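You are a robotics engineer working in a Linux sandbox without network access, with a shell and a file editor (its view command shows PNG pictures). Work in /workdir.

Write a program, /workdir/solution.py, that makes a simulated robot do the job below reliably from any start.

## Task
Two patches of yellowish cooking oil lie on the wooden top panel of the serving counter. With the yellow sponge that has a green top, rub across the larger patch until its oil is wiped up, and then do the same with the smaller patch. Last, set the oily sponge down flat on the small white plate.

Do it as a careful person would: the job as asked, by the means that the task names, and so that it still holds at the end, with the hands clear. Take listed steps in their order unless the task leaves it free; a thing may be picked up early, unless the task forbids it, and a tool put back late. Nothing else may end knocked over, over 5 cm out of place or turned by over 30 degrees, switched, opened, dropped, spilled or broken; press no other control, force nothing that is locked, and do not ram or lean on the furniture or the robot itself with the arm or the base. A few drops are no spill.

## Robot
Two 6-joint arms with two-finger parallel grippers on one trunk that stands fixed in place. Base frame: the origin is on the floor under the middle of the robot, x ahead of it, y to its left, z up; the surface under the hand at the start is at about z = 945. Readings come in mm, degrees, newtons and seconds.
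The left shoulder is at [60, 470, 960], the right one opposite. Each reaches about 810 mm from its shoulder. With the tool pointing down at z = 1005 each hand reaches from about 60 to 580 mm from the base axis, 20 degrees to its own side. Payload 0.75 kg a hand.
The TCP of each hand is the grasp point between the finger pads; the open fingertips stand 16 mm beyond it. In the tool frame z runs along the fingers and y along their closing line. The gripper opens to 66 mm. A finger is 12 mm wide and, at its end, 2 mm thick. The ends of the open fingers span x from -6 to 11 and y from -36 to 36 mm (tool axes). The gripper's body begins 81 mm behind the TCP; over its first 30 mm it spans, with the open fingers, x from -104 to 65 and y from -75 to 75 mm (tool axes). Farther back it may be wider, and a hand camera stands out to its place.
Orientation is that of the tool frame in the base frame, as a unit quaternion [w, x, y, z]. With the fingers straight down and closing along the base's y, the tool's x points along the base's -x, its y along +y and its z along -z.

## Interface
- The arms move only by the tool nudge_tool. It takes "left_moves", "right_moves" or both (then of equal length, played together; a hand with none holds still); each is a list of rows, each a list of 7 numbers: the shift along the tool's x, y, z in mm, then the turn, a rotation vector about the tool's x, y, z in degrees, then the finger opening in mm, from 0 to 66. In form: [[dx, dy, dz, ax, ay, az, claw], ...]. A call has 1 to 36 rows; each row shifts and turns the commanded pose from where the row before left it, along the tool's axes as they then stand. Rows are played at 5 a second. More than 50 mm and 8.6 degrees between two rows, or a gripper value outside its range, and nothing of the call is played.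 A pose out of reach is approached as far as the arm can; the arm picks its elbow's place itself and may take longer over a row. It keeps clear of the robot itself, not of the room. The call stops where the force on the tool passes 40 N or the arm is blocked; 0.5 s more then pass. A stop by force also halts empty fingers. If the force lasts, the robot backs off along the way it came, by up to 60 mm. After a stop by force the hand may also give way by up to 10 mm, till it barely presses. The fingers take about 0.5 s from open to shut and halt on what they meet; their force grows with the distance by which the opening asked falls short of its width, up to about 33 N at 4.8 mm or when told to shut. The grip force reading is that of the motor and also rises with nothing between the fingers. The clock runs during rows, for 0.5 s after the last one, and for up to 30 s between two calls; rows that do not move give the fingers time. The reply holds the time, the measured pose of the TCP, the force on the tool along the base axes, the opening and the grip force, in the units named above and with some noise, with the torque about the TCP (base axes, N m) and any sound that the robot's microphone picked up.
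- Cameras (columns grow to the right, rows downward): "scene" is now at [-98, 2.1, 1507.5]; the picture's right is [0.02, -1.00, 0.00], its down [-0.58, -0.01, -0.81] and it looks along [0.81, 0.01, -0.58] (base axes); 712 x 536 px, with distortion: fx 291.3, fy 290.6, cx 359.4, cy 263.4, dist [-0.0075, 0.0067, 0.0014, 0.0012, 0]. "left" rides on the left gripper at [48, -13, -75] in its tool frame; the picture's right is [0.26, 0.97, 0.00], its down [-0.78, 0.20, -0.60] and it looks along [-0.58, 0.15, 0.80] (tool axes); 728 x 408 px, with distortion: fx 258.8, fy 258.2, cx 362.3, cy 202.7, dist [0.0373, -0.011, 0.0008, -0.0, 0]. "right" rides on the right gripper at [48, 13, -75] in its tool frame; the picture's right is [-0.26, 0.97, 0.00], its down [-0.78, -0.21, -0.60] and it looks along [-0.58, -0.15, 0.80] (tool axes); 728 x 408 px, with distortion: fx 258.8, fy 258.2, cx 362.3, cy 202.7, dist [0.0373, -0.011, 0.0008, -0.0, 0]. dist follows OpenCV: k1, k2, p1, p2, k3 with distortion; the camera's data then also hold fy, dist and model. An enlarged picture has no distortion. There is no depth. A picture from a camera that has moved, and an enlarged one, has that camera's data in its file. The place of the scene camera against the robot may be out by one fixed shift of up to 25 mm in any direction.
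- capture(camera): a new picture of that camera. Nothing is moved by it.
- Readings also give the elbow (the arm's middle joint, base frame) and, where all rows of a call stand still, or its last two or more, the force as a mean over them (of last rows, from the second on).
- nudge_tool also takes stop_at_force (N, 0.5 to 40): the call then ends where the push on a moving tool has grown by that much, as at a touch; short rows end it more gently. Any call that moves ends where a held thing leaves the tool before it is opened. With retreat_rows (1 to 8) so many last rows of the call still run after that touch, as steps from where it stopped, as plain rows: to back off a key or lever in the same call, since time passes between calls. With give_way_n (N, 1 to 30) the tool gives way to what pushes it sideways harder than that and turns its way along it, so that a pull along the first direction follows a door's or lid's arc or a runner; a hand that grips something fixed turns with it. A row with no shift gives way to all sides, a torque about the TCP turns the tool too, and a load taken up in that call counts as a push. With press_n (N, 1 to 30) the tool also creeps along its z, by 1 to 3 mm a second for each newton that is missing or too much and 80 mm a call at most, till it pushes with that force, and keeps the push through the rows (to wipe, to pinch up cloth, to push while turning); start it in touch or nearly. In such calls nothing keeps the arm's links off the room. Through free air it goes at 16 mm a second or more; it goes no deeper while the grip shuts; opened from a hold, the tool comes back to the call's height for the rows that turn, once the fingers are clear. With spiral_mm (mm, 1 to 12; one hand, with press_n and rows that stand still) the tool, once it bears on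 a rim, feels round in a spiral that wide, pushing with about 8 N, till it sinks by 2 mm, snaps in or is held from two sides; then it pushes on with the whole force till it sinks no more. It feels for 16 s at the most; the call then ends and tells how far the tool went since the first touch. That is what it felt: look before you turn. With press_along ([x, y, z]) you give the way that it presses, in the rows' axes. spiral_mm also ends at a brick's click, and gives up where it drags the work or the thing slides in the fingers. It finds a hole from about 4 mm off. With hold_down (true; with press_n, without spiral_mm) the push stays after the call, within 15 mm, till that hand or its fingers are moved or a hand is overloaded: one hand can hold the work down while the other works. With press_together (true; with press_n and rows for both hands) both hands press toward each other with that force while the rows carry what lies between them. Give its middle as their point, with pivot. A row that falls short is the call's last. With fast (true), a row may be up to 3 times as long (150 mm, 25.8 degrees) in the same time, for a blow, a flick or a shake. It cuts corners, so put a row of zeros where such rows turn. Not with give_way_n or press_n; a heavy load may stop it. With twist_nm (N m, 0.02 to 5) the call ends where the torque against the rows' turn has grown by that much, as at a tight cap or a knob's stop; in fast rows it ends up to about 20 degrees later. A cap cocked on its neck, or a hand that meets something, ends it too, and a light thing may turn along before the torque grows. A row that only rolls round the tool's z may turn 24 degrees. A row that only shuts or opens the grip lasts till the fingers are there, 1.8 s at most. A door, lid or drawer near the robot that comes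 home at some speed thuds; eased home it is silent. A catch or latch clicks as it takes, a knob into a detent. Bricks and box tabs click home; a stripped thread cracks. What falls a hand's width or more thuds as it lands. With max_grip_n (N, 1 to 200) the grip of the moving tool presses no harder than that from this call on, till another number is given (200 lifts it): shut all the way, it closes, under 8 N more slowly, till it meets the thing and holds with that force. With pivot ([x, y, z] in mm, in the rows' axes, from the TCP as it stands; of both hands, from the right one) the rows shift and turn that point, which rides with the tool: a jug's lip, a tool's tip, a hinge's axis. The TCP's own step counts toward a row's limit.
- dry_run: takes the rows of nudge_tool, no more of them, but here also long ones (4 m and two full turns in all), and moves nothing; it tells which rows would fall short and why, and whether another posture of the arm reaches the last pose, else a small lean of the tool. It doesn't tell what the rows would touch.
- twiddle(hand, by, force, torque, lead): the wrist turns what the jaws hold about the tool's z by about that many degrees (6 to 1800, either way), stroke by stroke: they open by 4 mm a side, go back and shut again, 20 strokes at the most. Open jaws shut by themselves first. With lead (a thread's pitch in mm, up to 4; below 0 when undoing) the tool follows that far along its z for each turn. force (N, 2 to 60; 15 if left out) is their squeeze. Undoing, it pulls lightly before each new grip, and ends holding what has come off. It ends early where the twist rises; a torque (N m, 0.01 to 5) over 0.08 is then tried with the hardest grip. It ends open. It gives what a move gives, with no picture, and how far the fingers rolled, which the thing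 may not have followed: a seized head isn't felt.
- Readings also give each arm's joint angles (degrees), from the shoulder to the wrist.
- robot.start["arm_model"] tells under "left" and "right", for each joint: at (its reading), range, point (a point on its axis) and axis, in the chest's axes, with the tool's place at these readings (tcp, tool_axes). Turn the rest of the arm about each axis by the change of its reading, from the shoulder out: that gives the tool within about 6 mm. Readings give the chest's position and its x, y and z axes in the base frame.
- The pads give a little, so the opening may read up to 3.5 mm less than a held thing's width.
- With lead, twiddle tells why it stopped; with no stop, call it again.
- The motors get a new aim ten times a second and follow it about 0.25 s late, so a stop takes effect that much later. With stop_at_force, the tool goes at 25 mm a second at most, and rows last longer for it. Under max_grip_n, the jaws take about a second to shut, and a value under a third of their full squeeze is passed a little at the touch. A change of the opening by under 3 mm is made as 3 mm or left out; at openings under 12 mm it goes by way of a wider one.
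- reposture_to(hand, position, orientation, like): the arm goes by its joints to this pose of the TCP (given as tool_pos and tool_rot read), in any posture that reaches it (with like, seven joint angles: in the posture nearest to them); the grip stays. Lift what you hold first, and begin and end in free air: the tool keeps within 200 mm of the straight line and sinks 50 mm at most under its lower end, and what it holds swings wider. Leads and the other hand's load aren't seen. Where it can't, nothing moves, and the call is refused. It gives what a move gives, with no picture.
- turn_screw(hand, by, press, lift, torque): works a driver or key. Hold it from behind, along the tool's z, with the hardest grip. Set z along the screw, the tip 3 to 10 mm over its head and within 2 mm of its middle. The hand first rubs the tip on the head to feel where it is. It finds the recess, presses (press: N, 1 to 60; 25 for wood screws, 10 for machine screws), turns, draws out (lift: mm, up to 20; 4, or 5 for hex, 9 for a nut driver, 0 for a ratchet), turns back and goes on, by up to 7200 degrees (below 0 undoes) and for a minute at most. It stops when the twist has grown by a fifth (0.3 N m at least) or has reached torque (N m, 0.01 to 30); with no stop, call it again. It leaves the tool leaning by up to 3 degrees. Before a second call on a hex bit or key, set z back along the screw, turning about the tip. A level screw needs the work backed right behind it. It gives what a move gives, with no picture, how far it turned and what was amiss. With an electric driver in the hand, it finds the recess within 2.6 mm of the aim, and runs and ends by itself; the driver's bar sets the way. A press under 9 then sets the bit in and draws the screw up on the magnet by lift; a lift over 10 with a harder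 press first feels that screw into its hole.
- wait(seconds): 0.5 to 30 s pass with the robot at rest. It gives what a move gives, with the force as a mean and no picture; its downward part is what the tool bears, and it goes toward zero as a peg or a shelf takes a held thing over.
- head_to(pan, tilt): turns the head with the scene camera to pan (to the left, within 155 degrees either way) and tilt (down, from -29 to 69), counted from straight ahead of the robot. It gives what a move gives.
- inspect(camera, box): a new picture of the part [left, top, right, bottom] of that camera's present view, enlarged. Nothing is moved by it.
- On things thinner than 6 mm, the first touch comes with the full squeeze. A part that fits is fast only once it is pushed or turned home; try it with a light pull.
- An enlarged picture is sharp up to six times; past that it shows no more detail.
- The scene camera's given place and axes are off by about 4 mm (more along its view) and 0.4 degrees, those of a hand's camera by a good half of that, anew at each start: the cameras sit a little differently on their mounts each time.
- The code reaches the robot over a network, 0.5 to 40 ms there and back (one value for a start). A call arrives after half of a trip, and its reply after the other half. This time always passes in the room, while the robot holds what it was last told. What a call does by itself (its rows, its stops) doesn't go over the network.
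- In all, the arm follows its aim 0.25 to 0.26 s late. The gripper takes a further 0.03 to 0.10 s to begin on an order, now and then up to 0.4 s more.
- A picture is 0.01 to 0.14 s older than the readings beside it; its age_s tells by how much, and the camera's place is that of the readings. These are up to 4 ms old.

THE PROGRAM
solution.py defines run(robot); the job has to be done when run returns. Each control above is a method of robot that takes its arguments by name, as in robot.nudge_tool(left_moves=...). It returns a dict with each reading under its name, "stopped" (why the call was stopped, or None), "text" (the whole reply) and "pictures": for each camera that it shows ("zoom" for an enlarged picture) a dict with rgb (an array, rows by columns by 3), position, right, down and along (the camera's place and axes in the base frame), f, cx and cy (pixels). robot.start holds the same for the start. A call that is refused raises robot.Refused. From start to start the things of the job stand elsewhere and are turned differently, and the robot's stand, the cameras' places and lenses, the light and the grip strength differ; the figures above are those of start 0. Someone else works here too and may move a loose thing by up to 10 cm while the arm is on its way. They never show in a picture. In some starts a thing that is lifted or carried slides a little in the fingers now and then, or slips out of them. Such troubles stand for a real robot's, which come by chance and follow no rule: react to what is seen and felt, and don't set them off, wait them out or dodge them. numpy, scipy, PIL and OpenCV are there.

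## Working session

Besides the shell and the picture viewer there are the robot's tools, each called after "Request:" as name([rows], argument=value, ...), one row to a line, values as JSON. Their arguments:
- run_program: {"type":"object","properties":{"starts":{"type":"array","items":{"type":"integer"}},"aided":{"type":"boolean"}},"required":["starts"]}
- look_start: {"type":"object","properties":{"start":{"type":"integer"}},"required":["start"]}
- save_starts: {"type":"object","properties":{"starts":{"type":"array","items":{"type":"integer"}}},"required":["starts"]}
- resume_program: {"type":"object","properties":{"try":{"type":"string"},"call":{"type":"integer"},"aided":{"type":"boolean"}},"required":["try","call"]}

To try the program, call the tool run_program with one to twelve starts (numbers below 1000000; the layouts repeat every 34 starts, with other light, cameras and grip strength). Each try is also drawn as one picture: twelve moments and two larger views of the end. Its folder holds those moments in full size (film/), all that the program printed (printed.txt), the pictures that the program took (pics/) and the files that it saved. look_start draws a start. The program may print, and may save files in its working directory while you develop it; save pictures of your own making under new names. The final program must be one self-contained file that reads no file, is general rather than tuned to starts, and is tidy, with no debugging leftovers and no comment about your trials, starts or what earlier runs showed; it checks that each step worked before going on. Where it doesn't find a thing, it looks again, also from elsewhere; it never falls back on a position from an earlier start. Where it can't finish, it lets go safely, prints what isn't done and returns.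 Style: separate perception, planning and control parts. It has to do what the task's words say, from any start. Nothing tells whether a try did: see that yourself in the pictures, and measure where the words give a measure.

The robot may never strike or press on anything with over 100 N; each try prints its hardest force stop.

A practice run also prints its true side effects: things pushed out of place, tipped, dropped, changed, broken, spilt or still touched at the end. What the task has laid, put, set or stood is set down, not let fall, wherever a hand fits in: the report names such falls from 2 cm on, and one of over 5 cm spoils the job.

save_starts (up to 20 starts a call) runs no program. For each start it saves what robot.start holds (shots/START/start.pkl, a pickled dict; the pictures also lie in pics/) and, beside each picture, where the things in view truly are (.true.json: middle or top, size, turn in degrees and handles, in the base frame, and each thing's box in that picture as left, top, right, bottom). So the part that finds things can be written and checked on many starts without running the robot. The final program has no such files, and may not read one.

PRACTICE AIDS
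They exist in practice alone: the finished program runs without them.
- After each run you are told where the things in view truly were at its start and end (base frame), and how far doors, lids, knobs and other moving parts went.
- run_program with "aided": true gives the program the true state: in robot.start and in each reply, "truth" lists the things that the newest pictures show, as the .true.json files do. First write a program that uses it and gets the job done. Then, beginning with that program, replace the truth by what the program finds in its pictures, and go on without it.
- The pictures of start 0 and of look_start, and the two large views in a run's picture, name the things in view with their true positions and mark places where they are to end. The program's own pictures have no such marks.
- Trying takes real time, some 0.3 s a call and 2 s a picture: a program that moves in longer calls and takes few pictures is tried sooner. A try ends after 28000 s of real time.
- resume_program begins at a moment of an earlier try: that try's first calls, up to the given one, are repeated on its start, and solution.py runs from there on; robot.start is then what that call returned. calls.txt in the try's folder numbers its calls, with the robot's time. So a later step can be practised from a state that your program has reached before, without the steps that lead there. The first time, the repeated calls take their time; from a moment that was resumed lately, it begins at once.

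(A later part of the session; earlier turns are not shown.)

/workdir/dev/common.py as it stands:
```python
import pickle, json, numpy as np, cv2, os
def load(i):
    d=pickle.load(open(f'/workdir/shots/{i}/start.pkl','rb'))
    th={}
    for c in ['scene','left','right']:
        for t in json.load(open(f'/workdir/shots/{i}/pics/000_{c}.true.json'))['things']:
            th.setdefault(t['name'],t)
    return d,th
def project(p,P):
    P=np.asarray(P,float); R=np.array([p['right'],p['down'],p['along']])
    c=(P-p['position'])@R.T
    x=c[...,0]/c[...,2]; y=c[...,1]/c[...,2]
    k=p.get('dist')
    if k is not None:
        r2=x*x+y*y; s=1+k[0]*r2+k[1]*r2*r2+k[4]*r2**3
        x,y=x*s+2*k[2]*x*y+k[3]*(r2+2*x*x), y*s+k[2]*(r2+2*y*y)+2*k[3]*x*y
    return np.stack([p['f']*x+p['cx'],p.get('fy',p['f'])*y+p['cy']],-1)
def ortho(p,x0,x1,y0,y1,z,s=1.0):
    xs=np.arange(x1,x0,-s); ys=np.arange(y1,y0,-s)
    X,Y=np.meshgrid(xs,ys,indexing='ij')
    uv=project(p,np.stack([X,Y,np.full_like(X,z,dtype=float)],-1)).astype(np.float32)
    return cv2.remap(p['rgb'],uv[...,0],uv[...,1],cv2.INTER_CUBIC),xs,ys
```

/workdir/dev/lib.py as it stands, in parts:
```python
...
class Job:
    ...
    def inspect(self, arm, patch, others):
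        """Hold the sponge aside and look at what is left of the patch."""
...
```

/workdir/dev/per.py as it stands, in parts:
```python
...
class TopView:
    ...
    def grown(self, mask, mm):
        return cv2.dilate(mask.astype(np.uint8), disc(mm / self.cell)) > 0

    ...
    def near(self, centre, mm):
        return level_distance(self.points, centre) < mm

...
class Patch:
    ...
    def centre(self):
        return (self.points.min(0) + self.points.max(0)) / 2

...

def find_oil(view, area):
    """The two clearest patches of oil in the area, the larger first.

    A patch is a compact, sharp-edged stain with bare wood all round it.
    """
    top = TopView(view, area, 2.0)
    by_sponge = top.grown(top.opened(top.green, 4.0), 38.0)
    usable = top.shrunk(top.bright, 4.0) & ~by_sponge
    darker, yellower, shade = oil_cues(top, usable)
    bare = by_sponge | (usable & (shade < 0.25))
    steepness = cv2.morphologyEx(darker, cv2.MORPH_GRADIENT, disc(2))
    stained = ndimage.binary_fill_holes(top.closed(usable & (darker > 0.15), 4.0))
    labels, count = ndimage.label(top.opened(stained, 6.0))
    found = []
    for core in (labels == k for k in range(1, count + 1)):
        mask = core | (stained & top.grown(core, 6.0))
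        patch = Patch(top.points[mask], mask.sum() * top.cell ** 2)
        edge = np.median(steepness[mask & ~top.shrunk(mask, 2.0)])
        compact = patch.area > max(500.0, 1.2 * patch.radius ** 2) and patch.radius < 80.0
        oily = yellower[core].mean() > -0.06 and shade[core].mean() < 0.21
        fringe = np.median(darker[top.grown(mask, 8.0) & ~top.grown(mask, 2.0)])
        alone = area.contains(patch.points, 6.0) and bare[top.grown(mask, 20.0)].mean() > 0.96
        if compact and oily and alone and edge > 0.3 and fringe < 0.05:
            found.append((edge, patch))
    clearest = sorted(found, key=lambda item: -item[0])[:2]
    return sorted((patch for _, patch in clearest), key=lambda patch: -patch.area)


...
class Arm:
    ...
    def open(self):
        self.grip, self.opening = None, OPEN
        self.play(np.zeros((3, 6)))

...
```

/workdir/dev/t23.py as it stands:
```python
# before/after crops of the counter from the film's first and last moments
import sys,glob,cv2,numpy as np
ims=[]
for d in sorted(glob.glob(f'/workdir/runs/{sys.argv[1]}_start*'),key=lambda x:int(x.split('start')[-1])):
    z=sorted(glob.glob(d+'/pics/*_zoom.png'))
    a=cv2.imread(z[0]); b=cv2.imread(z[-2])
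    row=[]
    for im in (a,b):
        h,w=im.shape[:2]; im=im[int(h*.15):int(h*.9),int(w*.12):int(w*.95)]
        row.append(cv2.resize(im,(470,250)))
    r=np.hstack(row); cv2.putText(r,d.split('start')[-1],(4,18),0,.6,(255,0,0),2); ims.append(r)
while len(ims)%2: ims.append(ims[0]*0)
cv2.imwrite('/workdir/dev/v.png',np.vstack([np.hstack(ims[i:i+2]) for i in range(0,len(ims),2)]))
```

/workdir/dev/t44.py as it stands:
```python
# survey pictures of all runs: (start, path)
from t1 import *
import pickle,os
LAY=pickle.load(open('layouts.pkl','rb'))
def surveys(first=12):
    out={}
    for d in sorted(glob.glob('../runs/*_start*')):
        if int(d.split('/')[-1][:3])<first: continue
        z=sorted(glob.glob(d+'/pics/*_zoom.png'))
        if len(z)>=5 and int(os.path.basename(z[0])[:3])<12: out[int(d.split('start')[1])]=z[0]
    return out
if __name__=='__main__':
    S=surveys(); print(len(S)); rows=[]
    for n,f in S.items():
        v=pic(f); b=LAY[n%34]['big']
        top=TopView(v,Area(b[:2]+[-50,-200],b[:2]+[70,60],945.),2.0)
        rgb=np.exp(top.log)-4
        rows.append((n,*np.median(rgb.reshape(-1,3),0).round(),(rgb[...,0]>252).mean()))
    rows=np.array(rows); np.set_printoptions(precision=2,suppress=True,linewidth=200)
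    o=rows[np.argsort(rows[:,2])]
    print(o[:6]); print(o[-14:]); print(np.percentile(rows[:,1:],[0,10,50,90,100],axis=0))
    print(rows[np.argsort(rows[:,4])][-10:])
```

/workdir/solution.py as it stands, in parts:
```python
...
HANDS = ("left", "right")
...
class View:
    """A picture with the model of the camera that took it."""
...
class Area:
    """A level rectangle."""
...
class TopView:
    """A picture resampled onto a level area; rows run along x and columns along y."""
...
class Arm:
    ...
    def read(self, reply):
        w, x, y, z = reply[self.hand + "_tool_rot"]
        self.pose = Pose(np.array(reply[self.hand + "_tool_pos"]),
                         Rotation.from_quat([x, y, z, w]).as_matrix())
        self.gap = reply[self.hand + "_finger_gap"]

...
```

```bash
cd /workdir/runs/042_start804217; python3 - <<'EOF'
L=[l.split() for l in open('calls.txt')]
s=''
for l in L:
    if not l or not l[0].isdigit(): continue
    c={'nudge_tool':'n','capture':'C','inspect':'I','head_to':'H','wait':'w'}.get(l[3],'?')
    s+=c
    if int(l[0])%50==0: s+=f' {l[0]} {l[1]}\n'
print(s)
EOF
grep -v "nudge_tool$\|capture$\|inspect$" calls.txt; sed -n 262,325p calls.txt | tr '\n' ';'; ls film; ls pics | grep png | tail -42 | tr '\n' ' '
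```

```text
nnHwCIIIIIIIIInCInCnCnCnCnCnCnCnCnCnCnCnnnInnnnnnn 50 45.1
nnnnnnnnnnnnnnnnnnnnnnnnnnIInnnnnnnnnnnnnnnnnnnnnn 100 148.7
nnnnnnnnnnnnnnnnIInnnnnnnnnnnnnnCCnnnnCCnCCnCCnCCn 150 214.4
CCnnnCCnnnnnnCCnCCnCCnnnCCnnnnnnCCnCCnnnnCCnnnnnnC 200 245.5
CnCCnnnnCCnnnnnnCCnCCnCCnCCnnnnCCnnnnnnCCnCCnCCnnI 250 278.0
IIInCInCnCnCnCnCnCnCnCnCnnnInnInnnnnIInnnnnnnnnInn 300 325.5
InnnnnIInnnnnCCnnnnnnnCCnnCCnCCnCCnCCnnIII
3 7.3 s head_to
4 8.4 s wait
262 286.2 s capture;263 287.1 s nudge_tool;264 287.1 s capture;265 288.1 s nudge_tool;266 288.1 s capture;267 289.0 s nudge_tool;268 289.0 s capture;269 289.9 s nudge_tool;270 289.9 s capture;271 291.1 s nudge_tool;272 291.1 s capture;273 292.1 s nudge_tool;274 292.1 s capture;275 296.8 s nudge_tool;276 298.2 s nudge_tool;277 299.5 s nudge_tool;278 299.6 s inspect;279 300.7 s nudge_tool;280 303.2 s nudge_tool;281 303.2 s inspect;282 305.2 s nudge_tool;283 306.3 s nudge_tool;284 308.8 s nudge_tool;285 311.3 s nudge_tool;286 313.8 s nudge_tool;287 313.8 s inspect;288 313.9 s inspect;289 315.8 s nudge_tool;290 317.1 s nudge_tool;291 318.0 s nudge_tool;292 318.9 s nudge_tool;293 319.8 s nudge_tool;294 320.7 s nudge_tool;295 321.6 s nudge_tool;296 322.5 s nudge_tool;297 323.4 s nudge_tool;298 323.5 s inspect;299 324.4 s nudge_tool;300 325.5 s nudge_tool;301 325.6 s inspect;302 326.9 s nudge_tool;303 328.4 s nudge_tool;304 330.9 s nudge_tool;305 333.4 s nudge_tool;306 335.9 s nudge_tool;307 336.0 s inspect;308 336.0 s inspect;309 337.0 s nudge_tool;310 337.9 s nudge_tool;311 338.8 s nudge_tool;312 339.7 s nudge_tool;313 341.4 s nudge_tool;314 341.5 s capture;315 341.5 s capture;316 342.4 s nudge_tool;317 343.3 s nudge_tool;318 344.2 s nudge_tool;319 345.1 s nudge_tool;320 346.1 s nudge_tool;321 347.0 s nudge_tool;322 347.9 s nudge_tool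;323 347.9 s capture;324 348.0 s capture;325 348.9 s nudge_tool;00_0s.png
01_14s.png
02_35s.png
03_59s.png
04_84s.png
05_106s.png
06_140s.png
07_167s.png
08_212s.png
09_249s.png
10_314s.png
11_359s.png
274_left.png 275_left.png 277_left.png 278_left.png 282_zoom.png 283_zoom.png 284_zoom.png 285_zoom.png 287_right.png 288_zoom.png 290_right.png 292_right.png 294_right.png 296_right.png 298_right.png 300_right.png 302_right.png 304_right.png 306_right.png 311_zoom.png 314_zoom.png 321_zoom.png 322_zoom.png 332_zoom.png 335_zoom.png 342_zoom.png 343_zoom.png 349_right.png 350_right.png 358_right.png 359_right.png 363_right.png 364_right.png 366_right.png 367_right.png 369_right.png 370_right.png 372_right.png 373_right.png 376_zoom.png 377_zoom.png 378_zoom.png 
```

View /workdir/runs/042_start804217/film.png

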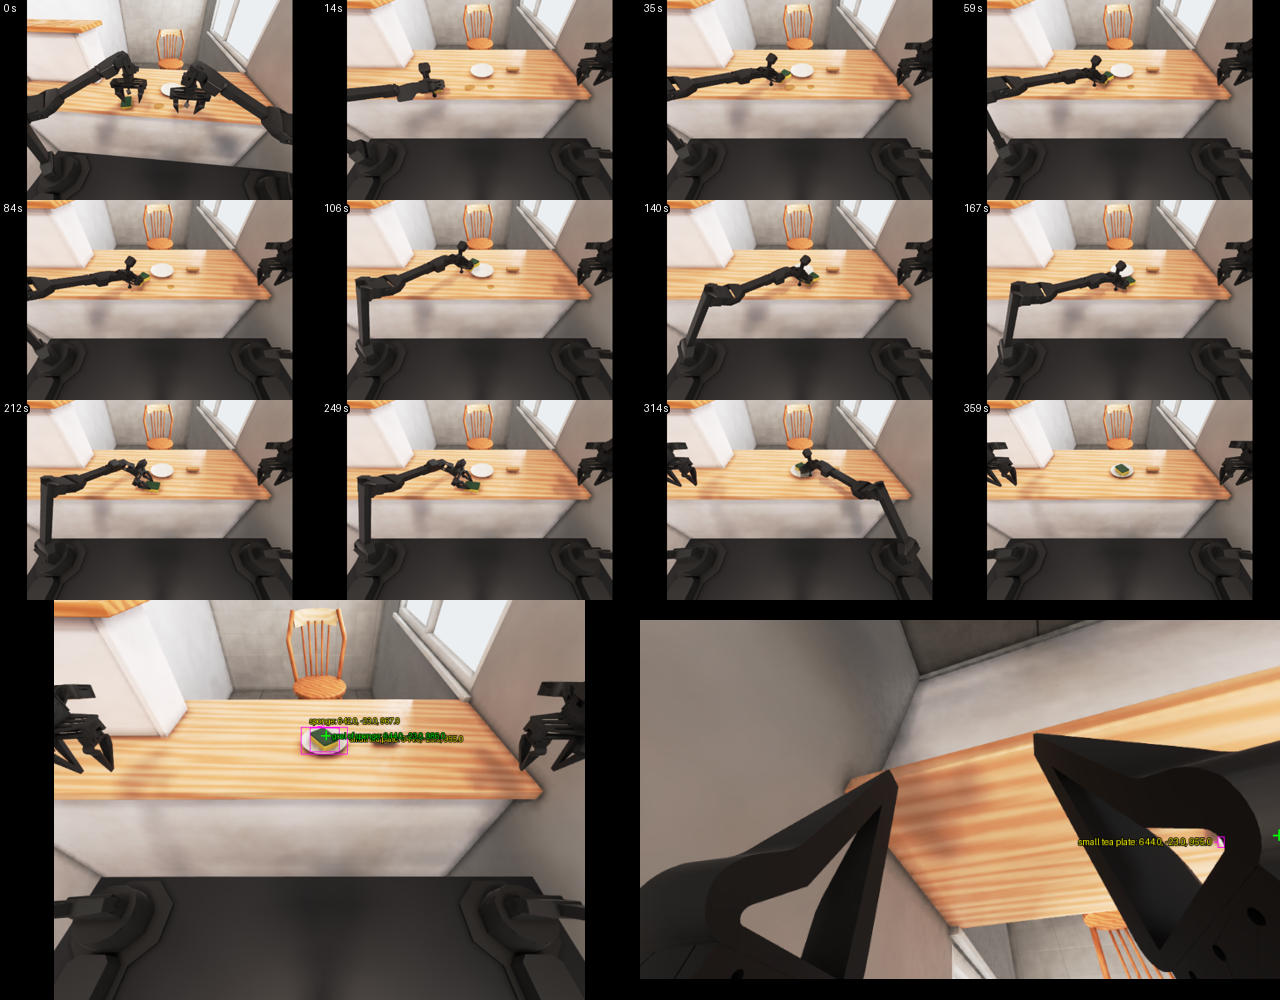

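Request:
save_starts(starts=[600019,600020,600021,600022,600023,600024,600025,600026,600027,600028,600029,600030,600031,600032,600033,600034,600035,600036,600037,600038])

```text
shots/600019: start.pkl, pics/000_scene.true.json, pics/000_right.true.json, pics/000_left.true.json
shots/600020: start.pkl, pics/000_scene.true.json, pics/000_right.true.json, pics/000_left.true.json
shots/600021: start.pkl, pics/000_scene.true.json, pics/000_right.true.json, pics/000_left.true.json
shots/600022: start.pkl, pics/000_scene.true.json, pics/000_right.true.json, pics/000_left.true.json
shots/600023: start.pkl, pics/000_scene.true.json, pics/000_right.true.json, pics/000_left.true.json
shots/600024: start.pkl, pics/000_scene.true.json, pics/000_right.true.json, pics/000_left.true.json
shots/600025: start.pkl, pics/000_scene.true.json, pics/000_right.true.json, pics/000_left.true.json
shots/600026: start.pkl, pics/000_scene.true.json, pics/000_right.true.json, pics/000_left.true.json
shots/600027: start.pkl, pics/000_scene.true.json, pics/000_right.true.json, pics/000_left.true.json
shots/600028: start.pkl, pics/000_scene.true.json, pics/000_right.true.json, pics/000_left.true.json
shots/600029: start.pkl, pics/000_scene.true.json, pics/000_right.true.json, pics/000_left.true.json
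shots/600030: start.pkl, pics/000_scene.true.json, pics/000_right.true.json, pics/000_left.true.json
shots/600031: start.pkl, pics/000_scene.true.json, pics/000_right.true.json, pics/000_left.true.json
shots/600032: start.pkl, pics/000_scene.true.json, pics/000_right.true.json, pics/000_left.true.json
shots/600033: start.pkl, pics/000_scene.true.json, pics/000_right.true.json, pics/000_left.true.json
shots/600034: start.pkl, pics/000_scene.true.json, pics/000_right.true.json, pics/000_left.true.json
shots/600035: start.pkl, pics/000_scene.true.json, pics/000_right.true.json, pics/000_left.true.json
shots/600036: start.pkl, pics/000_scene.true.json, pics/000_right.true.json, pics/000_left.true.json
shots/600037: start.pkl, pics/000_scene.true.json, pics/000_right.true.json, pics/000_left.true.json
shots/600038: start.pkl, pics/000_scene.true.json, pics/000_right.true.json, pics/000_left.true.json
```

Request:
save_starts(starts=[600039,600040,600041,600042,600043,600044,600045,600046,600047,600048,600049,600050,600051,600052,600053,600054,600055,600056,600057,600058])

```text
shots/600039: start.pkl, pics/000_scene.true.json, pics/000_right.true.json, pics/000_left.true.json
shots/600040: start.pkl, pics/000_scene.true.json, pics/000_right.true.json, pics/000_left.true.json
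shots/600041: start.pkl, pics/000_scene.true.json, pics/000_right.true.json, pics/000_left.true.json
shots/600042: start.pkl, pics/000_scene.true.json, pics/000_right.true.json, pics/000_left.true.json
shots/600043: start.pkl, pics/000_scene.true.json, pics/000_right.true.json, pics/000_left.true.json
shots/600044: start.pkl, pics/000_scene.true.json, pics/000_right.true.json, pics/000_left.true.json
shots/600045: start.pkl, pics/000_scene.true.json, pics/000_right.true.json, pics/000_left.true.json
shots/600046: start.pkl, pics/000_scene.true.json, pics/000_right.true.json, pics/000_left.true.json
shots/600047: start.pkl, pics/000_scene.true.json, pics/000_right.true.json, pics/000_left.true.json
shots/600048: start.pkl, pics/000_scene.true.json, pics/000_right.true.json, pics/000_left.true.json
shots/600049: start.pkl, pics/000_scene.true.json, pics/000_right.true.json, pics/000_left.true.json
shots/600050: start.pkl, pics/000_scene.true.json, pics/000_right.true.json, pics/000_left.true.json
shots/600051: start.pkl, pics/000_scene.true.json, pics/000_right.true.json, pics/000_left.true.json
shots/600052: start.pkl, pics/000_scene.true.json, pics/000_right.true.json, pics/000_left.true.json
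shots/600053: start.pkl, pics/000_scene.true.json, pics/000_right.true.json, pics/000_left.true.json
shots/600054: start.pkl, pics/000_scene.true.json, pics/000_right.true.json, pics/000_left.true.json
shots/600055: start.pkl, pics/000_scene.true.json, pics/000_right.true.json, pics/000_left.true.json
shots/600056: start.pkl, pics/000_scene.true.json, pics/000_right.true.json, pics/000_left.true.json
shots/600057: start.pkl, pics/000_scene.true.json, pics/000_right.true.json, pics/000_left.true.json
shots/600058: start.pkl, pics/000_scene.true.json, pics/000_right.true.json, pics/000_left.true.json
```

Request:
save_starts(starts=[600059,600060,600061,600062,600063,600064,600065,600066,600067,600068,600069,600070,600071,600072,600073,600074,600075,600076,600077,600078])

```text
shots/600059: start.pkl, pics/000_scene.true.json, pics/000_right.true.json, pics/000_left.true.json
shots/600060: start.pkl, pics/000_scene.true.json, pics/000_right.true.json, pics/000_left.true.json
shots/600061: start.pkl, pics/000_scene.true.json, pics/000_right.true.json, pics/000_left.true.json
shots/600062: start.pkl, pics/000_scene.true.json, pics/000_right.true.json, pics/000_left.true.json
shots/600063: start.pkl, pics/000_scene.true.json, pics/000_right.true.json, pics/000_left.true.json
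shots/600064: start.pkl, pics/000_scene.true.json, pics/000_right.true.json, pics/000_left.true.json
shots/600065: start.pkl, pics/000_scene.true.json, pics/000_right.true.json, pics/000_left.true.json
shots/600066: start.pkl, pics/000_scene.true.json, pics/000_right.true.json, pics/000_left.true.json
shots/600067: start.pkl, pics/000_scene.true.json, pics/000_right.true.json, pics/000_left.true.json
shots/600068: start.pkl, pics/000_scene.true.json, pics/000_right.true.json, pics/000_left.true.json
shots/600069: start.pkl, pics/000_scene.true.json, pics/000_right.true.json, pics/000_left.true.json
shots/600070: start.pkl, pics/000_scene.true.json, pics/000_right.true.json, pics/000_left.true.json
shots/600071: start.pkl, pics/000_scene.true.json, pics/000_right.true.json, pics/000_left.true.json
shots/600072: start.pkl, pics/000_scene.true.json, pics/000_right.true.json, pics/000_left.true.json
shots/600073: start.pkl, pics/000_scene.true.json, pics/000_right.true.json, pics/000_left.true.json
shots/600074: start.pkl, pics/000_scene.true.json, pics/000_right.true.json, pics/000_left.true.json
shots/600075: start.pkl, pics/000_scene.true.json, pics/000_right.true.json, pics/000_left.true.json
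shots/600076: start.pkl, pics/000_scene.true.json, pics/000_right.true.json, pics/000_left.true.json
shots/600077: start.pkl, pics/000_scene.true.json, pics/000_right.true.json, pics/000_left.true.json
shots/600078: start.pkl, pics/000_scene.true.json, pics/000_right.true.json, pics/000_left.true.json
```

Request:
save_starts(starts=[600079,600080,600081,600082,600083,600084,600085,600086,600087,600088,600089,600090,600091,600092,600093,600094,600095,600096,600097,600098])

```text
shots/600079: start.pkl, pics/000_scene.true.json, pics/000_right.true.json, pics/000_left.true.json
shots/600080: start.pkl, pics/000_scene.true.json, pics/000_right.true.json, pics/000_left.true.json
shots/600081: start.pkl, pics/000_scene.true.json, pics/000_right.true.json, pics/000_left.true.json
shots/600082: start.pkl, pics/000_scene.true.json, pics/000_right.true.json, pics/000_left.true.json
shots/600083: start.pkl, pics/000_scene.true.json, pics/000_right.true.json, pics/000_left.true.json
shots/600084: start.pkl, pics/000_scene.true.json, pics/000_right.true.json, pics/000_left.true.json
shots/600085: start.pkl, pics/000_scene.true.json, pics/000_right.true.json, pics/000_left.true.json
shots/600086: start.pkl, pics/000_scene.true.json, pics/000_right.true.json, pics/000_left.true.json
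shots/600087: start.pkl, pics/000_scene.true.json, pics/000_right.true.json, pics/000_left.true.json
shots/600088: start.pkl, pics/000_scene.true.json, pics/000_right.true.json, pics/000_left.true.json
shots/600089: start.pkl, pics/000_scene.true.json, pics/000_right.true.json, pics/000_left.true.json
shots/600090: start.pkl, pics/000_scene.true.json, pics/000_right.true.json, pics/000_left.true.json
shots/600091: start.pkl, pics/000_scene.true.json, pics/000_right.true.json, pics/000_left.true.json
shots/600092: start.pkl, pics/000_scene.true.json, pics/000_right.true.json, pics/000_left.true.json
shots/600093: start.pkl, pics/000_scene.true.json, pics/000_right.true.json, pics/000_left.true.json
shots/600094: start.pkl, pics/000_scene.true.json, pics/000_right.true.json, pics/000_left.true.json
shots/600095: start.pkl, pics/000_scene.true.json, pics/000_right.true.json, pics/000_left.true.json
shots/600096: start.pkl, pics/000_scene.true.json, pics/000_right.true.json, pics/000_left.true.json
shots/600097: start.pkl, pics/000_scene.true.json, pics/000_right.true.json, pics/000_left.true.json
shots/600098: start.pkl, pics/000_scene.true.json, pics/000_right.true.json, pics/000_left.true.json
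```

```bash
cd /workdir/dev; cat > t57.py <<'EOF'
from t1 import *
import pickle,os
rows=[]
for d in sorted(glob.glob('../shots/*')):
    n=int(os.path.basename(d))
    if n<5000 and n not in (1,15): continue
    s=pickle.load(open(d+'/start.pkl','rb')); v=View(s['pictures']['scene'])
    top=TopView(v,Area(np.array([400.,-300]),np.array([650.,200]),945.),4.0)
    rgb=(np.exp(top.log)-4)[top.bright&(top.warmth>0.1)]
    h=[s['pictures'][k]['rgb'].reshape(-1,3) for k in HANDS]
    rows.append((n,n%34,*np.median(rgb,0).round(),*[np.percentile(x[:,1],80) for x in h]))
rows=np.array(rows); np.set_printoptions(precision=2,suppress=True,linewidth=200)
o=rows[np.argsort(rows[:,3])]; print(o[:5]); print(o[-12:])
c=rows[:,2]/rows[:,4]; o=rows[np.argsort(c)]; print('cast'); print(o[:4]); print(o[-4:])
c=rows[:,3]**2/rows[:,4]/rows[:,2]; o=rows[np.argsort(c)]; print('green'); print(o[:3]); print(o[-3:])
print('hand'); o=rows[np.argsort(rows[:,5])]; print(o[:3]); print(o[-3:])
EOF
python3 t57.py; md5sum ../solution.py solution_v26.py
```

```text
[[600087.     21.    145.    115.     88.    206.    217.]
 [600097.     31.    188.    126.     87.    231.    226.]
 [  5012.     14.    179.    130.     95.    217.    219.]
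 [600090.     24.    191.    138.    103.    233.    221.]
 [600071.      5.    200.    141.    106.    225.    194.]]
[[600007.      9.    248.    216.    169.    220.    159.]
 [600084.     18.    248.    217.    171.    205.    179.]
 [600070.      4.    254.    220.    173.    229.    217.]
 [600049.     17.    248.    220.    187.    194.    185.]
 [600050.     18.    254.    221.    167.    233.    195.]
 [600028.     30.    254.    221.    174.    220.    189.]
 [600015.     17.    253.    227.    184.    182.    208.]
 [600010.     12.    254.    228.    184.    214.    190.]
 [  5016.     18.    254.    234.    180.    238.    216.]
 [561938.     20.    255.    239.    180.    205.    224.]
 [    15.     15.    254.    240.    185.    210.    181.]
 [600041.      9.    254.    252.    201.    193.    223.]]
cast
[[600041.      9.    254.    252.    201.    193.    223.]
 [600035.      3.    227.    207.    174.    238.    245.]
 [600042.     10.    228.    204.    172.    222.    186.]
 [600049.     17.    248.    220.    187.    194.    185.]]
[[600034.      2.    218.    160.    113.    199.    205.]
 [600058.     26.    210.    154.    108.    196.    195.]
 [600030.     32.    212.    151.    107.    211.    198.]
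 [600097.     31.    188.    126.     87.    231.    226.]]
green
[[600071.      5.    200.    141.    106.    225.    194.]
 [  5015.     17.    194.    143.    110.    236.    226.]
 [600090.     24.    191.    138.    103.    233.    221.]]
[[    15.     15.    254.    240.    185.    210.    181.]
 [600041.      9.    254.    252.    201.    193.    223.]
 [561938.     20.    255.    239.    180.    205.    224.]]
hand
[[600014.     16.    224.    187.    139.    180.    172.]
 [600015.     17.    253.    227.    184.    182.    208.]
 [600073.      7.    210.    171.    131.    182.    193.]]
[[600016.     18.    236.    182.    127.    248.    192.]
 [  5006.      8.    231.    200.    155.    253.    200.]
 [600040.      8.    214.    188.    160.    254.    215.]]
549be0eb354444855c0b5771b51b44fd  ../solution.py
549be0eb354444855c0b5771b51b44fd  solution_v26.py
```

Request:
run_program(starts=[600087,600097,600041,5016,600010,600015,600035,600040,600071,600014,600028,600030])

```text
start 600087: the program ran to its end; ended at 205 s after 146 calls; force stops 0; side effects: none; picture: runs/047_start600087/film.png
truly, at the start (base frame, mm): sponge middle [300.0, 134.0, 961.0]; small tea plate middle [540.0, 31.0, 955.0], turned 19.0 degrees; nail brush middle [500.0, -300.0, 962.0], turned -90.0 degrees
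truly, at the end (base frame, mm): sponge middle [541.0, 31.0, 967.0]; small tea plate middle [540.0, 31.0, 955.0], turned 19.0 degrees; nail brush middle [500.0, -300.0, 962.0], turned -90.0 degrees
done: wipe up the larger patch
done: wipe up the smaller patch
done: set the sponge down on the plate

start 600097: the program ran to its end; ended at 197 s after 143 calls; force stops 0; side effects: none; picture: runs/047_start600097/film.png
truly, at the start (base frame, mm): sponge middle [429.0, 269.0, 961.0]; small tea plate middle [585.0, 22.0, 955.0], turned -143.0 degrees; nail brush middle [500.0, -200.0, 962.0], turned -90.0 degrees
truly, at the end (base frame, mm): sponge middle [592.0, 16.0, 968.0]; small tea plate middle [585.0, 22.0, 955.0], turned -143.0 degrees; nail brush middle [500.0, -200.0, 962.0], turned -90.0 degrees
done: wipe up the larger patch
done: wipe up the smaller patch
done: set the sponge down on the plate

start 600041: the program ran to its end; ended at 205 s after 148 calls; force stops 0; side effects: none; picture: runs/047_start600041/film.png
truly, at the start (base frame, mm): sponge middle [405.0, -24.0, 961.0]; small tea plate middle [592.0, -245.0, 955.0], turned -163.0 degrees; nail brush middle [550.0, -500.0, 962.0], turned -90.0 degrees
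truly, at the end (base frame, mm): sponge middle [591.0, -244.0, 967.0]; small tea plate middle [592.0, -245.0, 955.0], turned -163.0 degrees; nail brush middle [550.0, -500.0, 962.0], turned -90.0 degrees
done: wipe up the larger patch
done: wipe up the smaller patch
done: set the sponge down on the plate

start 5016: the program ran to its end; ended at 210 s after 153 calls; force stops 0; side effects: none; picture: runs/047_start5016/film.png
truly, at the start (base frame, mm): sponge middle [442.0, -41.0, 961.0]; small tea plate middle [544.0, -245.0, 955.0], turned 179.0 degrees; nail brush middle [550.0, -500.0, 962.0], turned -90.0 degrees
truly, at the end (base frame, mm): sponge middle [548.0, -251.0, 967.0]; small tea plate middle [544.0, -245.0, 955.0], turned 179.0 degrees; nail brush middle [550.0, -500.0, 962.0], turned -90.0 degrees
done: wipe up the larger patch
done: wipe up the smaller patch
done: set the sponge down on the plate

start 600010: the program ran to its end; ended at 221 s after 167 calls; force stops 0; side effects: none; picture: runs/047_start600010/film.png
truly, at the start (base frame, mm): sponge middle [336.0, 260.0, 961.0]; small tea plate middle [578.0, 186.0, 955.0], turned 110.0 degrees; nail brush middle [500.0, -200.0, 962.0], turned -90.0 degrees
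truly, at the end (base frame, mm): sponge middle [578.0, 187.0, 967.0]; small tea plate middle [578.0, 186.0, 955.0], turned 110.0 degrees; nail brush middle [500.0, -200.0, 962.0], turned -90.0 degrees
done: wipe up the larger patch
done: wipe up the smaller patch
done: set the sponge down on the plate

start 600015: the program ran to its end; ended at 204 s after 153 calls; force stops 0; side effects: none; picture: runs/047_start600015/film.png
truly, at the start (base frame, mm): sponge middle [306.0, 229.0, 961.0]; small tea plate middle [500.0, 71.0, 955.0], turned -156.0 degrees; nail brush middle [500.0, -300.0, 962.0], turned -90.0 degrees
truly, at the end (base frame, mm): sponge middle [497.0, 71.0, 967.0]; small tea plate middle [500.0, 71.0, 955.0], turned -156.0 degrees; nail brush middle [500.0, -300.0, 962.0], turned -90.0 degrees
done: wipe up the larger patch
done: wipe up the smaller patch
done: set the sponge down on the plate

start 600035: the program ran to its end; ended at 196 s after 141 calls; force stops 0; side effects: none; picture: runs/047_start600035/film.png
truly, at the start (base frame, mm): sponge middle [303.0, 72.0, 961.0]; small tea plate middle [567.0, -206.0, 955.0], turned -88.0 degrees; nail brush middle [500.0, -400.0, 962.0], turned -90.0 degrees
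truly, at the end (base frame, mm): sponge middle [574.0, -205.0, 967.0]; small tea plate middle [567.0, -206.0, 955.0], turned -88.0 degrees; nail brush middle [500.0, -400.0, 962.0], turned -90.0 degrees
done: wipe up the larger patch
done: wipe up the smaller patch
done: set the sponge down on the plate

start 600040: the program ran to its end; ended at 192 s after 139 calls; force stops 0; side effects: none; picture: runs/047_start600040/film.png
truly, at the start (base frame, mm): sponge middle [381.0, -58.0, 961.0]; small tea plate middle [606.0, -241.0, 955.0], turned 128.0 degrees; nail brush middle [500.0, -500.0, 962.0], turned -90.0 degrees
truly, at the end (base frame, mm): sponge middle [607.0, -243.0, 967.0]; small tea plate middle [606.0, -241.0, 955.0], turned 128.0 degrees; nail brush middle [500.0, -500.0, 962.0], turned -90.0 degrees
done: wipe up the larger patch
done: wipe up the smaller patch
done: set the sponge down on the plate

start 600071: the program ran to its end; ended at 199 s after 143 calls; force stops 0; side effects: none; picture: runs/047_start600071/film.png
truly, at the start (base frame, mm): sponge middle [457.0, 244.0, 961.0]; small tea plate middle [586.0, 24.0, 955.0], turned 128.0 degrees; nail brush middle [550.0, -250.0, 962.0], turned -90.0 degrees
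truly, at the end (base frame, mm): sponge middle [591.0, 22.0, 967.0]; small tea plate middle [586.0, 24.0, 955.0], turned 128.0 degrees; nail brush middle [550.0, -250.0, 962.0], turned -90.0 degrees
done: wipe up the larger patch
done: wipe up the smaller patch
done: set the sponge down on the plate

start 600014: the program ran to its end; ended at 204 s after 147 calls; force stops 0; side effects: none; picture: runs/047_start600014/film.png
truly, at the start (base frame, mm): sponge middle [404.0, 41.0, 961.0]; small tea plate middle [614.0, 5.0, 955.0], turned -131.0 degrees; nail brush middle [600.0, -400.0, 962.0], turned -90.0 degrees
truly, at the end (base frame, mm): sponge middle [609.0, 7.0, 967.0]; small tea plate middle [614.0, 5.0, 955.0], turned -131.0 degrees; nail brush middle [600.0, -400.0, 962.0], turned -90.0 degrees
done: wipe up the larger patch
done: wipe up the smaller patch
done: set the sponge down on the plate

start 600028: the program ran to its end; ended at 256 s after 211 calls; force stops 0; side effects: none; picture: runs/047_start600028/film.png
truly, at the start (base frame, mm): sponge middle [380.0, 30.0, 961.0]; small tea plate middle [530.0, -169.0, 955.0], turned 152.0 degrees; nail brush middle [500.0, -400.0, 962.0], turned -90.0 degrees
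truly, at the end (base frame, mm): sponge middle [532.0, -169.0, 967.0]; small tea plate middle [530.0, -169.0, 955.0], turned 152.0 degrees; nail brush middle [500.0, -400.0, 962.0], turned -90.0 degrees
done: wipe up the larger patch
done: wipe up the smaller patch
done: set the sponge down on the plate

start 600030: the program ran to its end; ended at 223 s after 155 calls; force stops 0; side effects: none; picture: runs/047_start600030/film.png
truly, at the start (base frame, mm): sponge middle [503.0, 188.0, 961.0]; small tea plate middle [714.0, 130.0, 955.0], turned -125.0 degrees; nail brush middle [650.0, -250.0, 962.0], turned -90.0 degrees
truly, at the end (base frame, mm): sponge middle [712.0, 128.0, 967.0]; small tea plate middle [714.0, 130.0, 955.0], turned -124.0 degrees
done: wipe up the larger patch
done: wipe up the smaller patch
done: set the sponge down on the plate
```

```bash
cd /workdir/dev; python3 t23.py 047
```

```text
(no output)
```

View /workdir/dev/v.png

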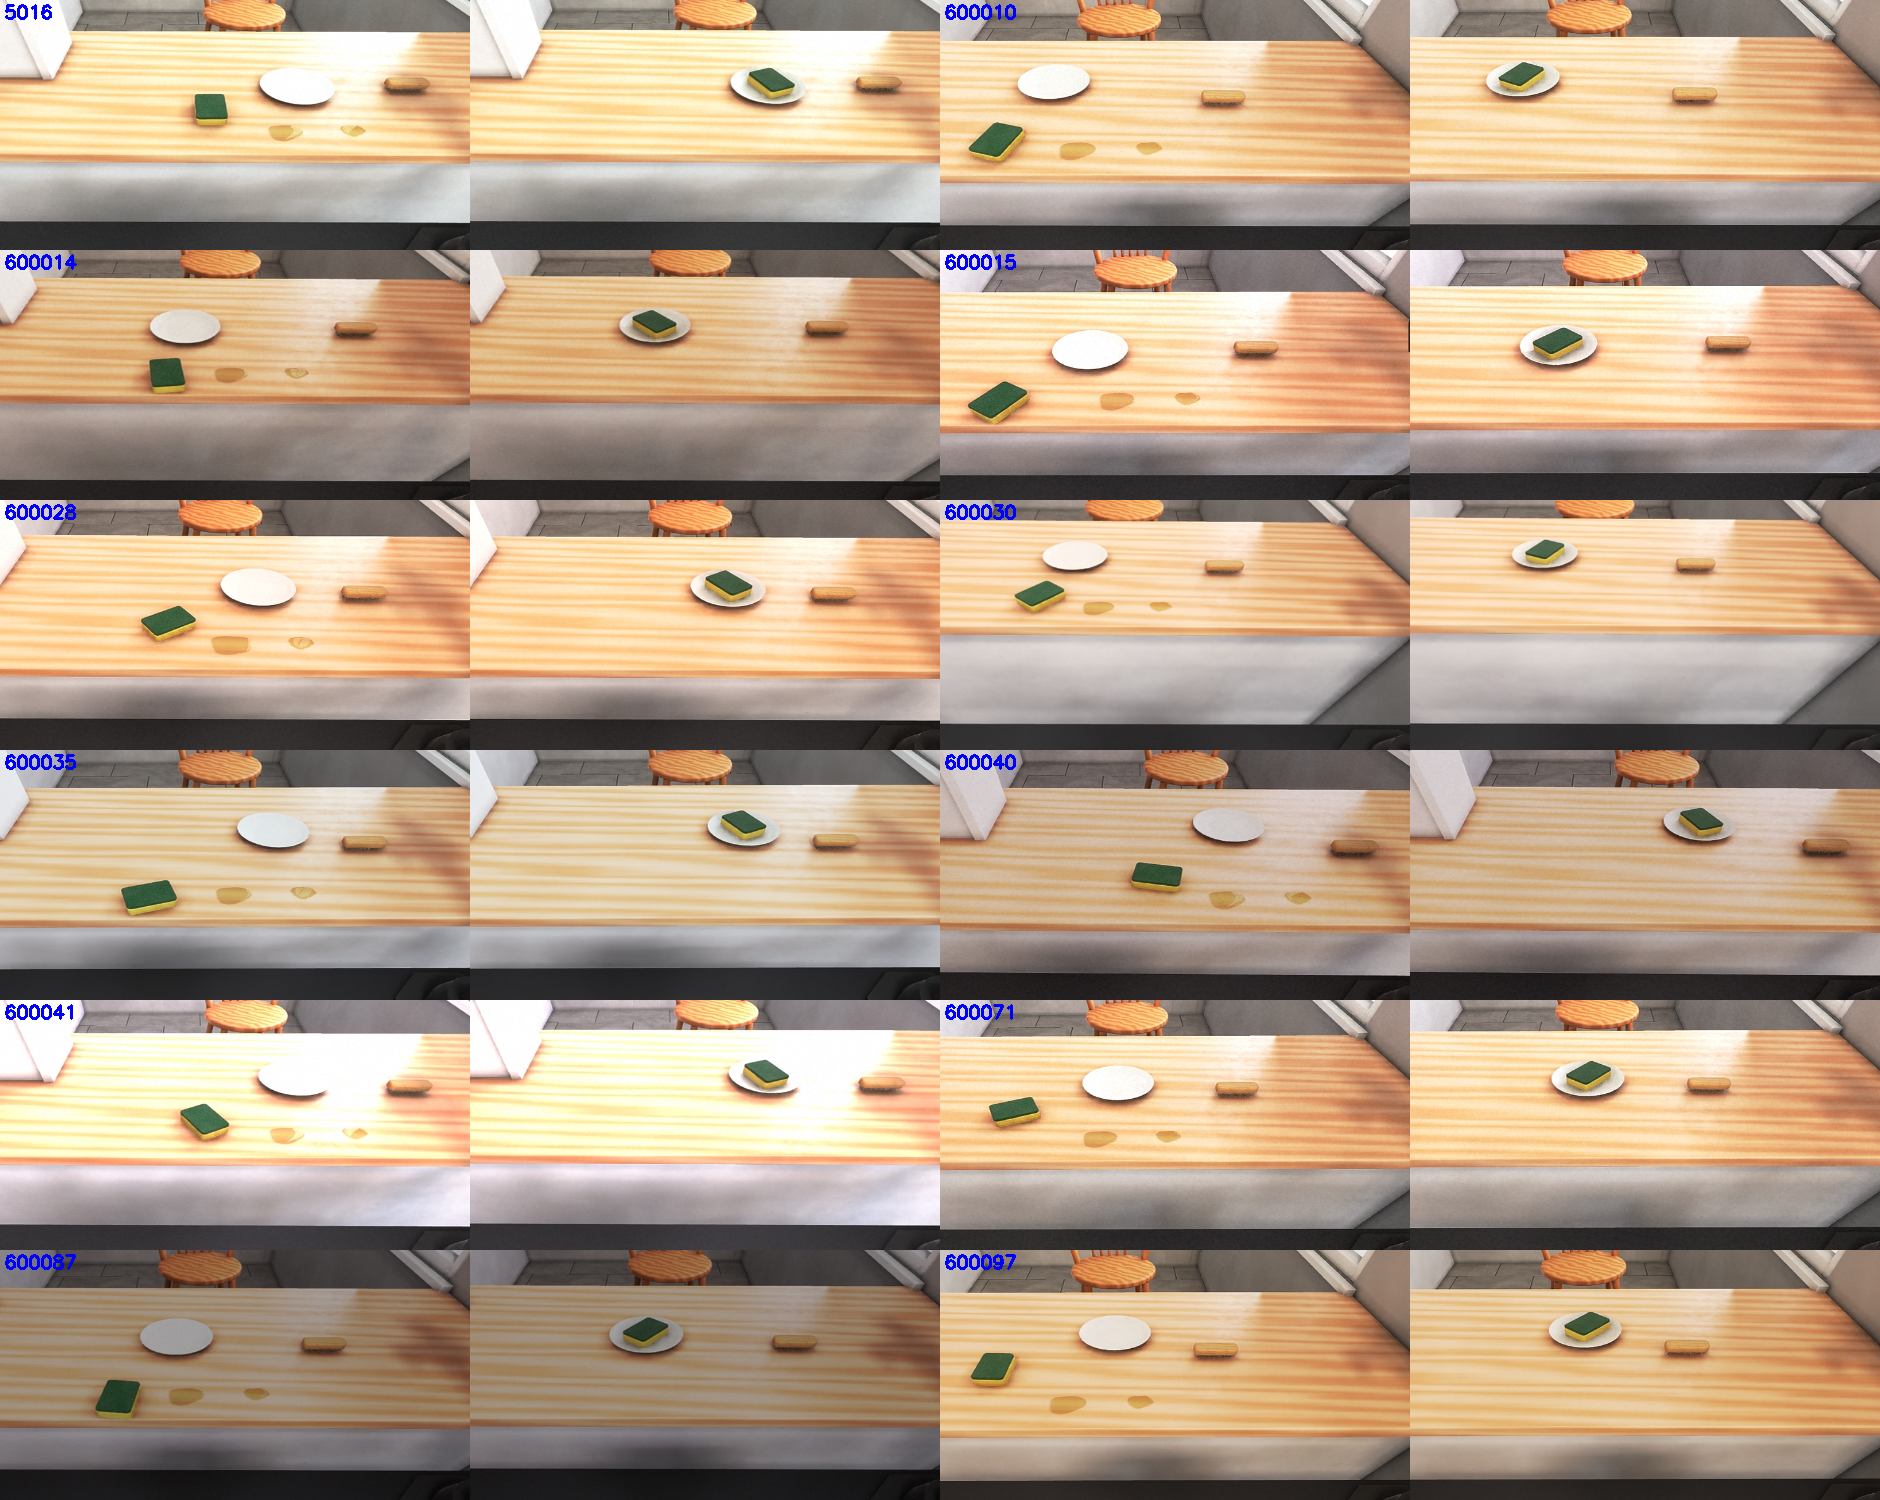

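```bash
cd /workdir/dev; cat > t58.py <<'EOF'
from t45 import *
import per,inspect
np.set_printoptions(precision=2,suppress=True,linewidth=220)
src=inspect.getsource(per.find_oil).replace("        if compact and oily","        if compact and edge>0.25 and patch.centre[0]<750: print('   ',patch.centre[:2],patch.area,np.array([patch.area/patch.radius**2,yellower[core].mean(),shade[core].mean(),edge,fringe,bare[top.grown(mask, 20.0)].mean()]))\n        if compact and oily"); exec(src.replace('def find_oil','def fo'))
S=surveys()
for n in (600041,600087,5016,600015):
    print(n); v=pic(S[n]); fo(v,A)
v=pic(S[600087]); top=TopView(v,A,2.0); red=top.log[...,0]; p80=np.percentile(red,80)
print('y',top.points[0,::25,1])
for r in range(40,330,40): print(top.points[r,0,0],ndimage.uniform_filter(red,9)[r,::25]-p80)
# how dark does the counter get on other starts?
rows=[]
for n,f in S.items():
    top=TopView(pic(f),A,4.0); red=top.log[...,0]; p80=np.percentile(red,80); L=LAY[n%34]
    m=top.near(L['big'],70)&~top.near(L['big'],45)&~top.grown(top.green,30)
    m2=top.near(np.array([L['big'][0]+60,300.]),70)&~top.grown(top.green,30)
    rows.append((n,np.median(red[m])-p80,np.median(red[m2])-p80))
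rows=np.array(rows); print(rows[np.argsort(rows[:,1])][:6]); print(rows[np.argsort(rows[:,2])][:6])
print([ (k,LAY[k]['big'][:2].round()) for k in sorted(LAY,key=lambda k:-LAY[k]['big'][1])[:6]])
EOF
python3 t58.py
```

```text
600041
    [ 360. -202.] 2972.0 [2.19 0.06 0.01 0.42 0.   1.  ]
    [ 367. -342.] 1024.0 [ 1.84  0.1   0.01  0.48 -0.    1.  ]
    [ 523. -460.] 724.0 [ 1.47 -0.09  0.11  0.47  0.07  0.74]
600087
    [324.   2.] 3236.0 [1.91 0.2  0.1  0.49 0.01 1.  ]
    [ 332. -137.] 1540.0 [2.33 0.23 0.1  0.54 0.   1.  ]
5016
    [ 368. -202.] 2992.0 [2.1  0.15 0.09 0.45 0.   1.  ]
    [ 375. -341.] 1168.0 [ 1.99  0.18  0.08  0.47 -0.    1.  ]
600015
    [309.  18.] 2964.0 [2.26 0.06 0.09 0.46 0.01 1.  ]
    [ 318. -118.] 1476.0 [ 2.31  0.11  0.08  0.5  -0.    1.  ]
y [-520. -470. -420. -370. -320. -270. -220. -170. -120.  -70.  -20.   30.   80.  130.  180.  230.  280.  330.  380.]
260.0 [-0.05 -0.04 -0.03 -0.02 -0.01 -0.01  0.    0.   -0.01 -0.02 -0.02 -0.03 -0.05 -0.09 -0.03 -0.01 -0.01 -0.02 -0.03]
340.0 [-0.06 -0.04 -0.03 -0.03 -0.03 -0.02 -0.01 -0.01 -0.1  -0.01 -0.11 -0.06 -0.07 -1.5  -0.03  0.    0.    0.   -0.  ]
420.0 [-0.09 -0.09 -0.07 -0.06 -0.05 -0.04 -0.02 -0.02 -0.02 -0.02 -0.    0.   -0.   -0.   -0.01 -0.01 -0.01 -0.01 -0.02]
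500.0 [-0.26 -0.14 -0.05 -0.06 -0.67 -0.59 -0.01 -0.01 -0.01 -0.03 -0.06 -0.01 -0.32 -0.04 -0.02 -0.02 -0.02 -0.02 -0.02]
580.0 [-0.07 -0.06 -0.06 -0.05 -0.03 -0.02 -0.01  0.    0.01 -0.03 -0.01 -0.01  0.   -0.01 -0.01 -0.   -0.01 -0.02 -0.03]
660.0 [-0.08 -0.07 -0.05 -0.01  0.01  0.    0.    0.    0.    0.   -0.   -0.02 -0.01 -0.02 -0.02 -0.02 -0.02 -0.01 -0.01]
740.0 [-0.05 -0.05  0.    0.02  0.01  0.   -0.01 -0.01 -0.01 -0.01 -0.01 -0.01 -0.01 -0.02 -0.02 -0.01 -0.01 -0.01 -0.  ]
820.0 [-0.08 -0.01 -0.    0.01  0.01  0.   -0.   -0.   -0.    0.    0.    0.01  0.01  0.   -0.   -0.01 -0.01 -0.02 -0.02]
[[   169.       -0.04     -0.03]
 [272019.       -0.03     -0.03]
 [   411.       -0.03     -0.03]
 [   335.       -0.03     -0.02]
 [306020.       -0.03     -0.02]
 [     1.       -0.03     -0.03]]
[[272019.       -0.03     -0.03]
 [487106.       -0.02     -0.03]
 [   136.       -0.03     -0.03]
 [   411.       -0.03     -0.03]
 [   169.       -0.04     -0.03]
 [     1.       -0.03     -0.03]]
[(12, array([317., 109.])), (31, array([318.,  96.])), (26, array([484.,  76.])), (5, array([373.,  69.])), (32, array([481.,  65.])), (15, array([464.,  58.]))]
```

```bash
cd /workdir/dev; python3 - <<'EOF'
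import cv2,numpy as np,glob
z=sorted(glob.glob('../runs/047_start600087/pics/*_zoom.png'))
a=cv2.imread(z[0]); b=cv2.imread(z[-2]); print(z[0],a[250,20::80,::-1].tolist())
s=cv2.imread('v.png'); print(s[1360,5:470:60,::-1].tolist()); print(s[1360,945:1410:60,::-1].tolist())
cv2.imwrite('v2.png',np.hstack([a,b[:a.shape[0]] if b.shape[0]>=a.shape[0] else cv2.resize(b,a.shape[1::-1])]))
EOF
```

```text
../runs/047_start600087/pics/007_zoom.png [[141, 105, 76], [157, 129, 96], [156, 131, 103], [153, 124, 92], [142, 114, 87], [160, 141, 122], [110, 69, 48], [139, 95, 67], [113, 77, 58]]
[[160, 144, 126], [160, 142, 121], [159, 134, 105], [139, 96, 66], [160, 142, 123], [152, 129, 101], [153, 129, 101], [128, 82, 58]]
[[235, 207, 163], [55, 81, 49], [236, 206, 164], [232, 194, 141], [224, 178, 123], [218, 161, 105], [210, 142, 87], [183, 124, 87]]
```

View /workdir/dev/v2.png

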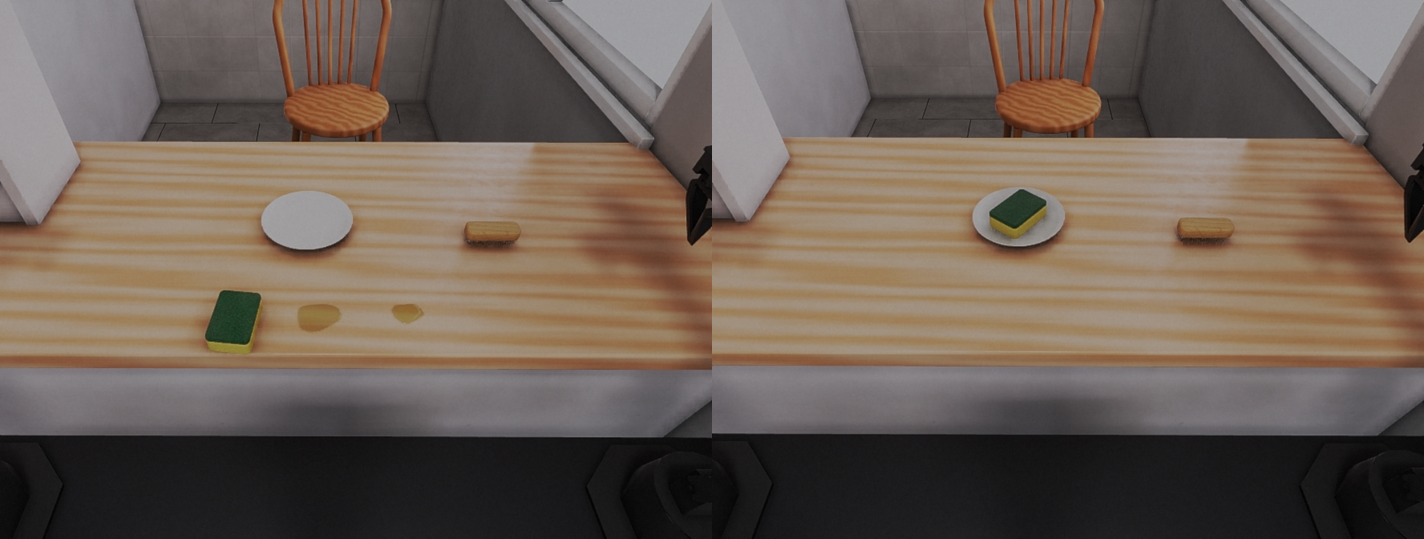

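```bash
cd /workdir; md5sum solution.py; awk 'length>100' solution.py | wc -l; grep -n "DBG\|truth\|open(\|imwrite" solution.py; python3 -m pyflakes solution.py 2>&1 | head; python3 - <<'EOF'
import ast,re
s=open('solution.py').read(); t=ast.parse(s)
names=[n.name for n in ast.walk(t) if isinstance(n,(ast.FunctionDef,ast.ClassDef))]+[x.id for n in t.body if isinstance(n,ast.Assign) for tt in n.targets for x in ast.walk(tt) if isinstance(x,ast.Name)]
print('unused',[n for n in names if len(re.findall(r'\b'+n+r'\b',s))<2])
import random
random.seed(11)
done={21,31,9,18,12,17,3,8,5,16,30,32}
rest=[k for k in range(34) if k not in done]+[32,26]
random.shuffle(rest)
L=[34*random.randrange(3000,29000)+k for k in rest]; print(L[:12]); print(L[12:])
EOF
```

```text
549be0eb354444855c0b5771b51b44fd  solution.py
0
908:    def open(self):
1029:                self.open()
1035:        self.open()
1095:            self.open()
python3.13: No module named pyflakes
unused ['__matmul__']
[796234, 118722, 690671, 172350, 168366, 141725, 313888, 371537, 770038, 135501, 968899, 618870]
[465514, 592804, 760391, 319624, 680347, 362314, 815381, 429717, 658817, 107126, 840064, 196679]
```

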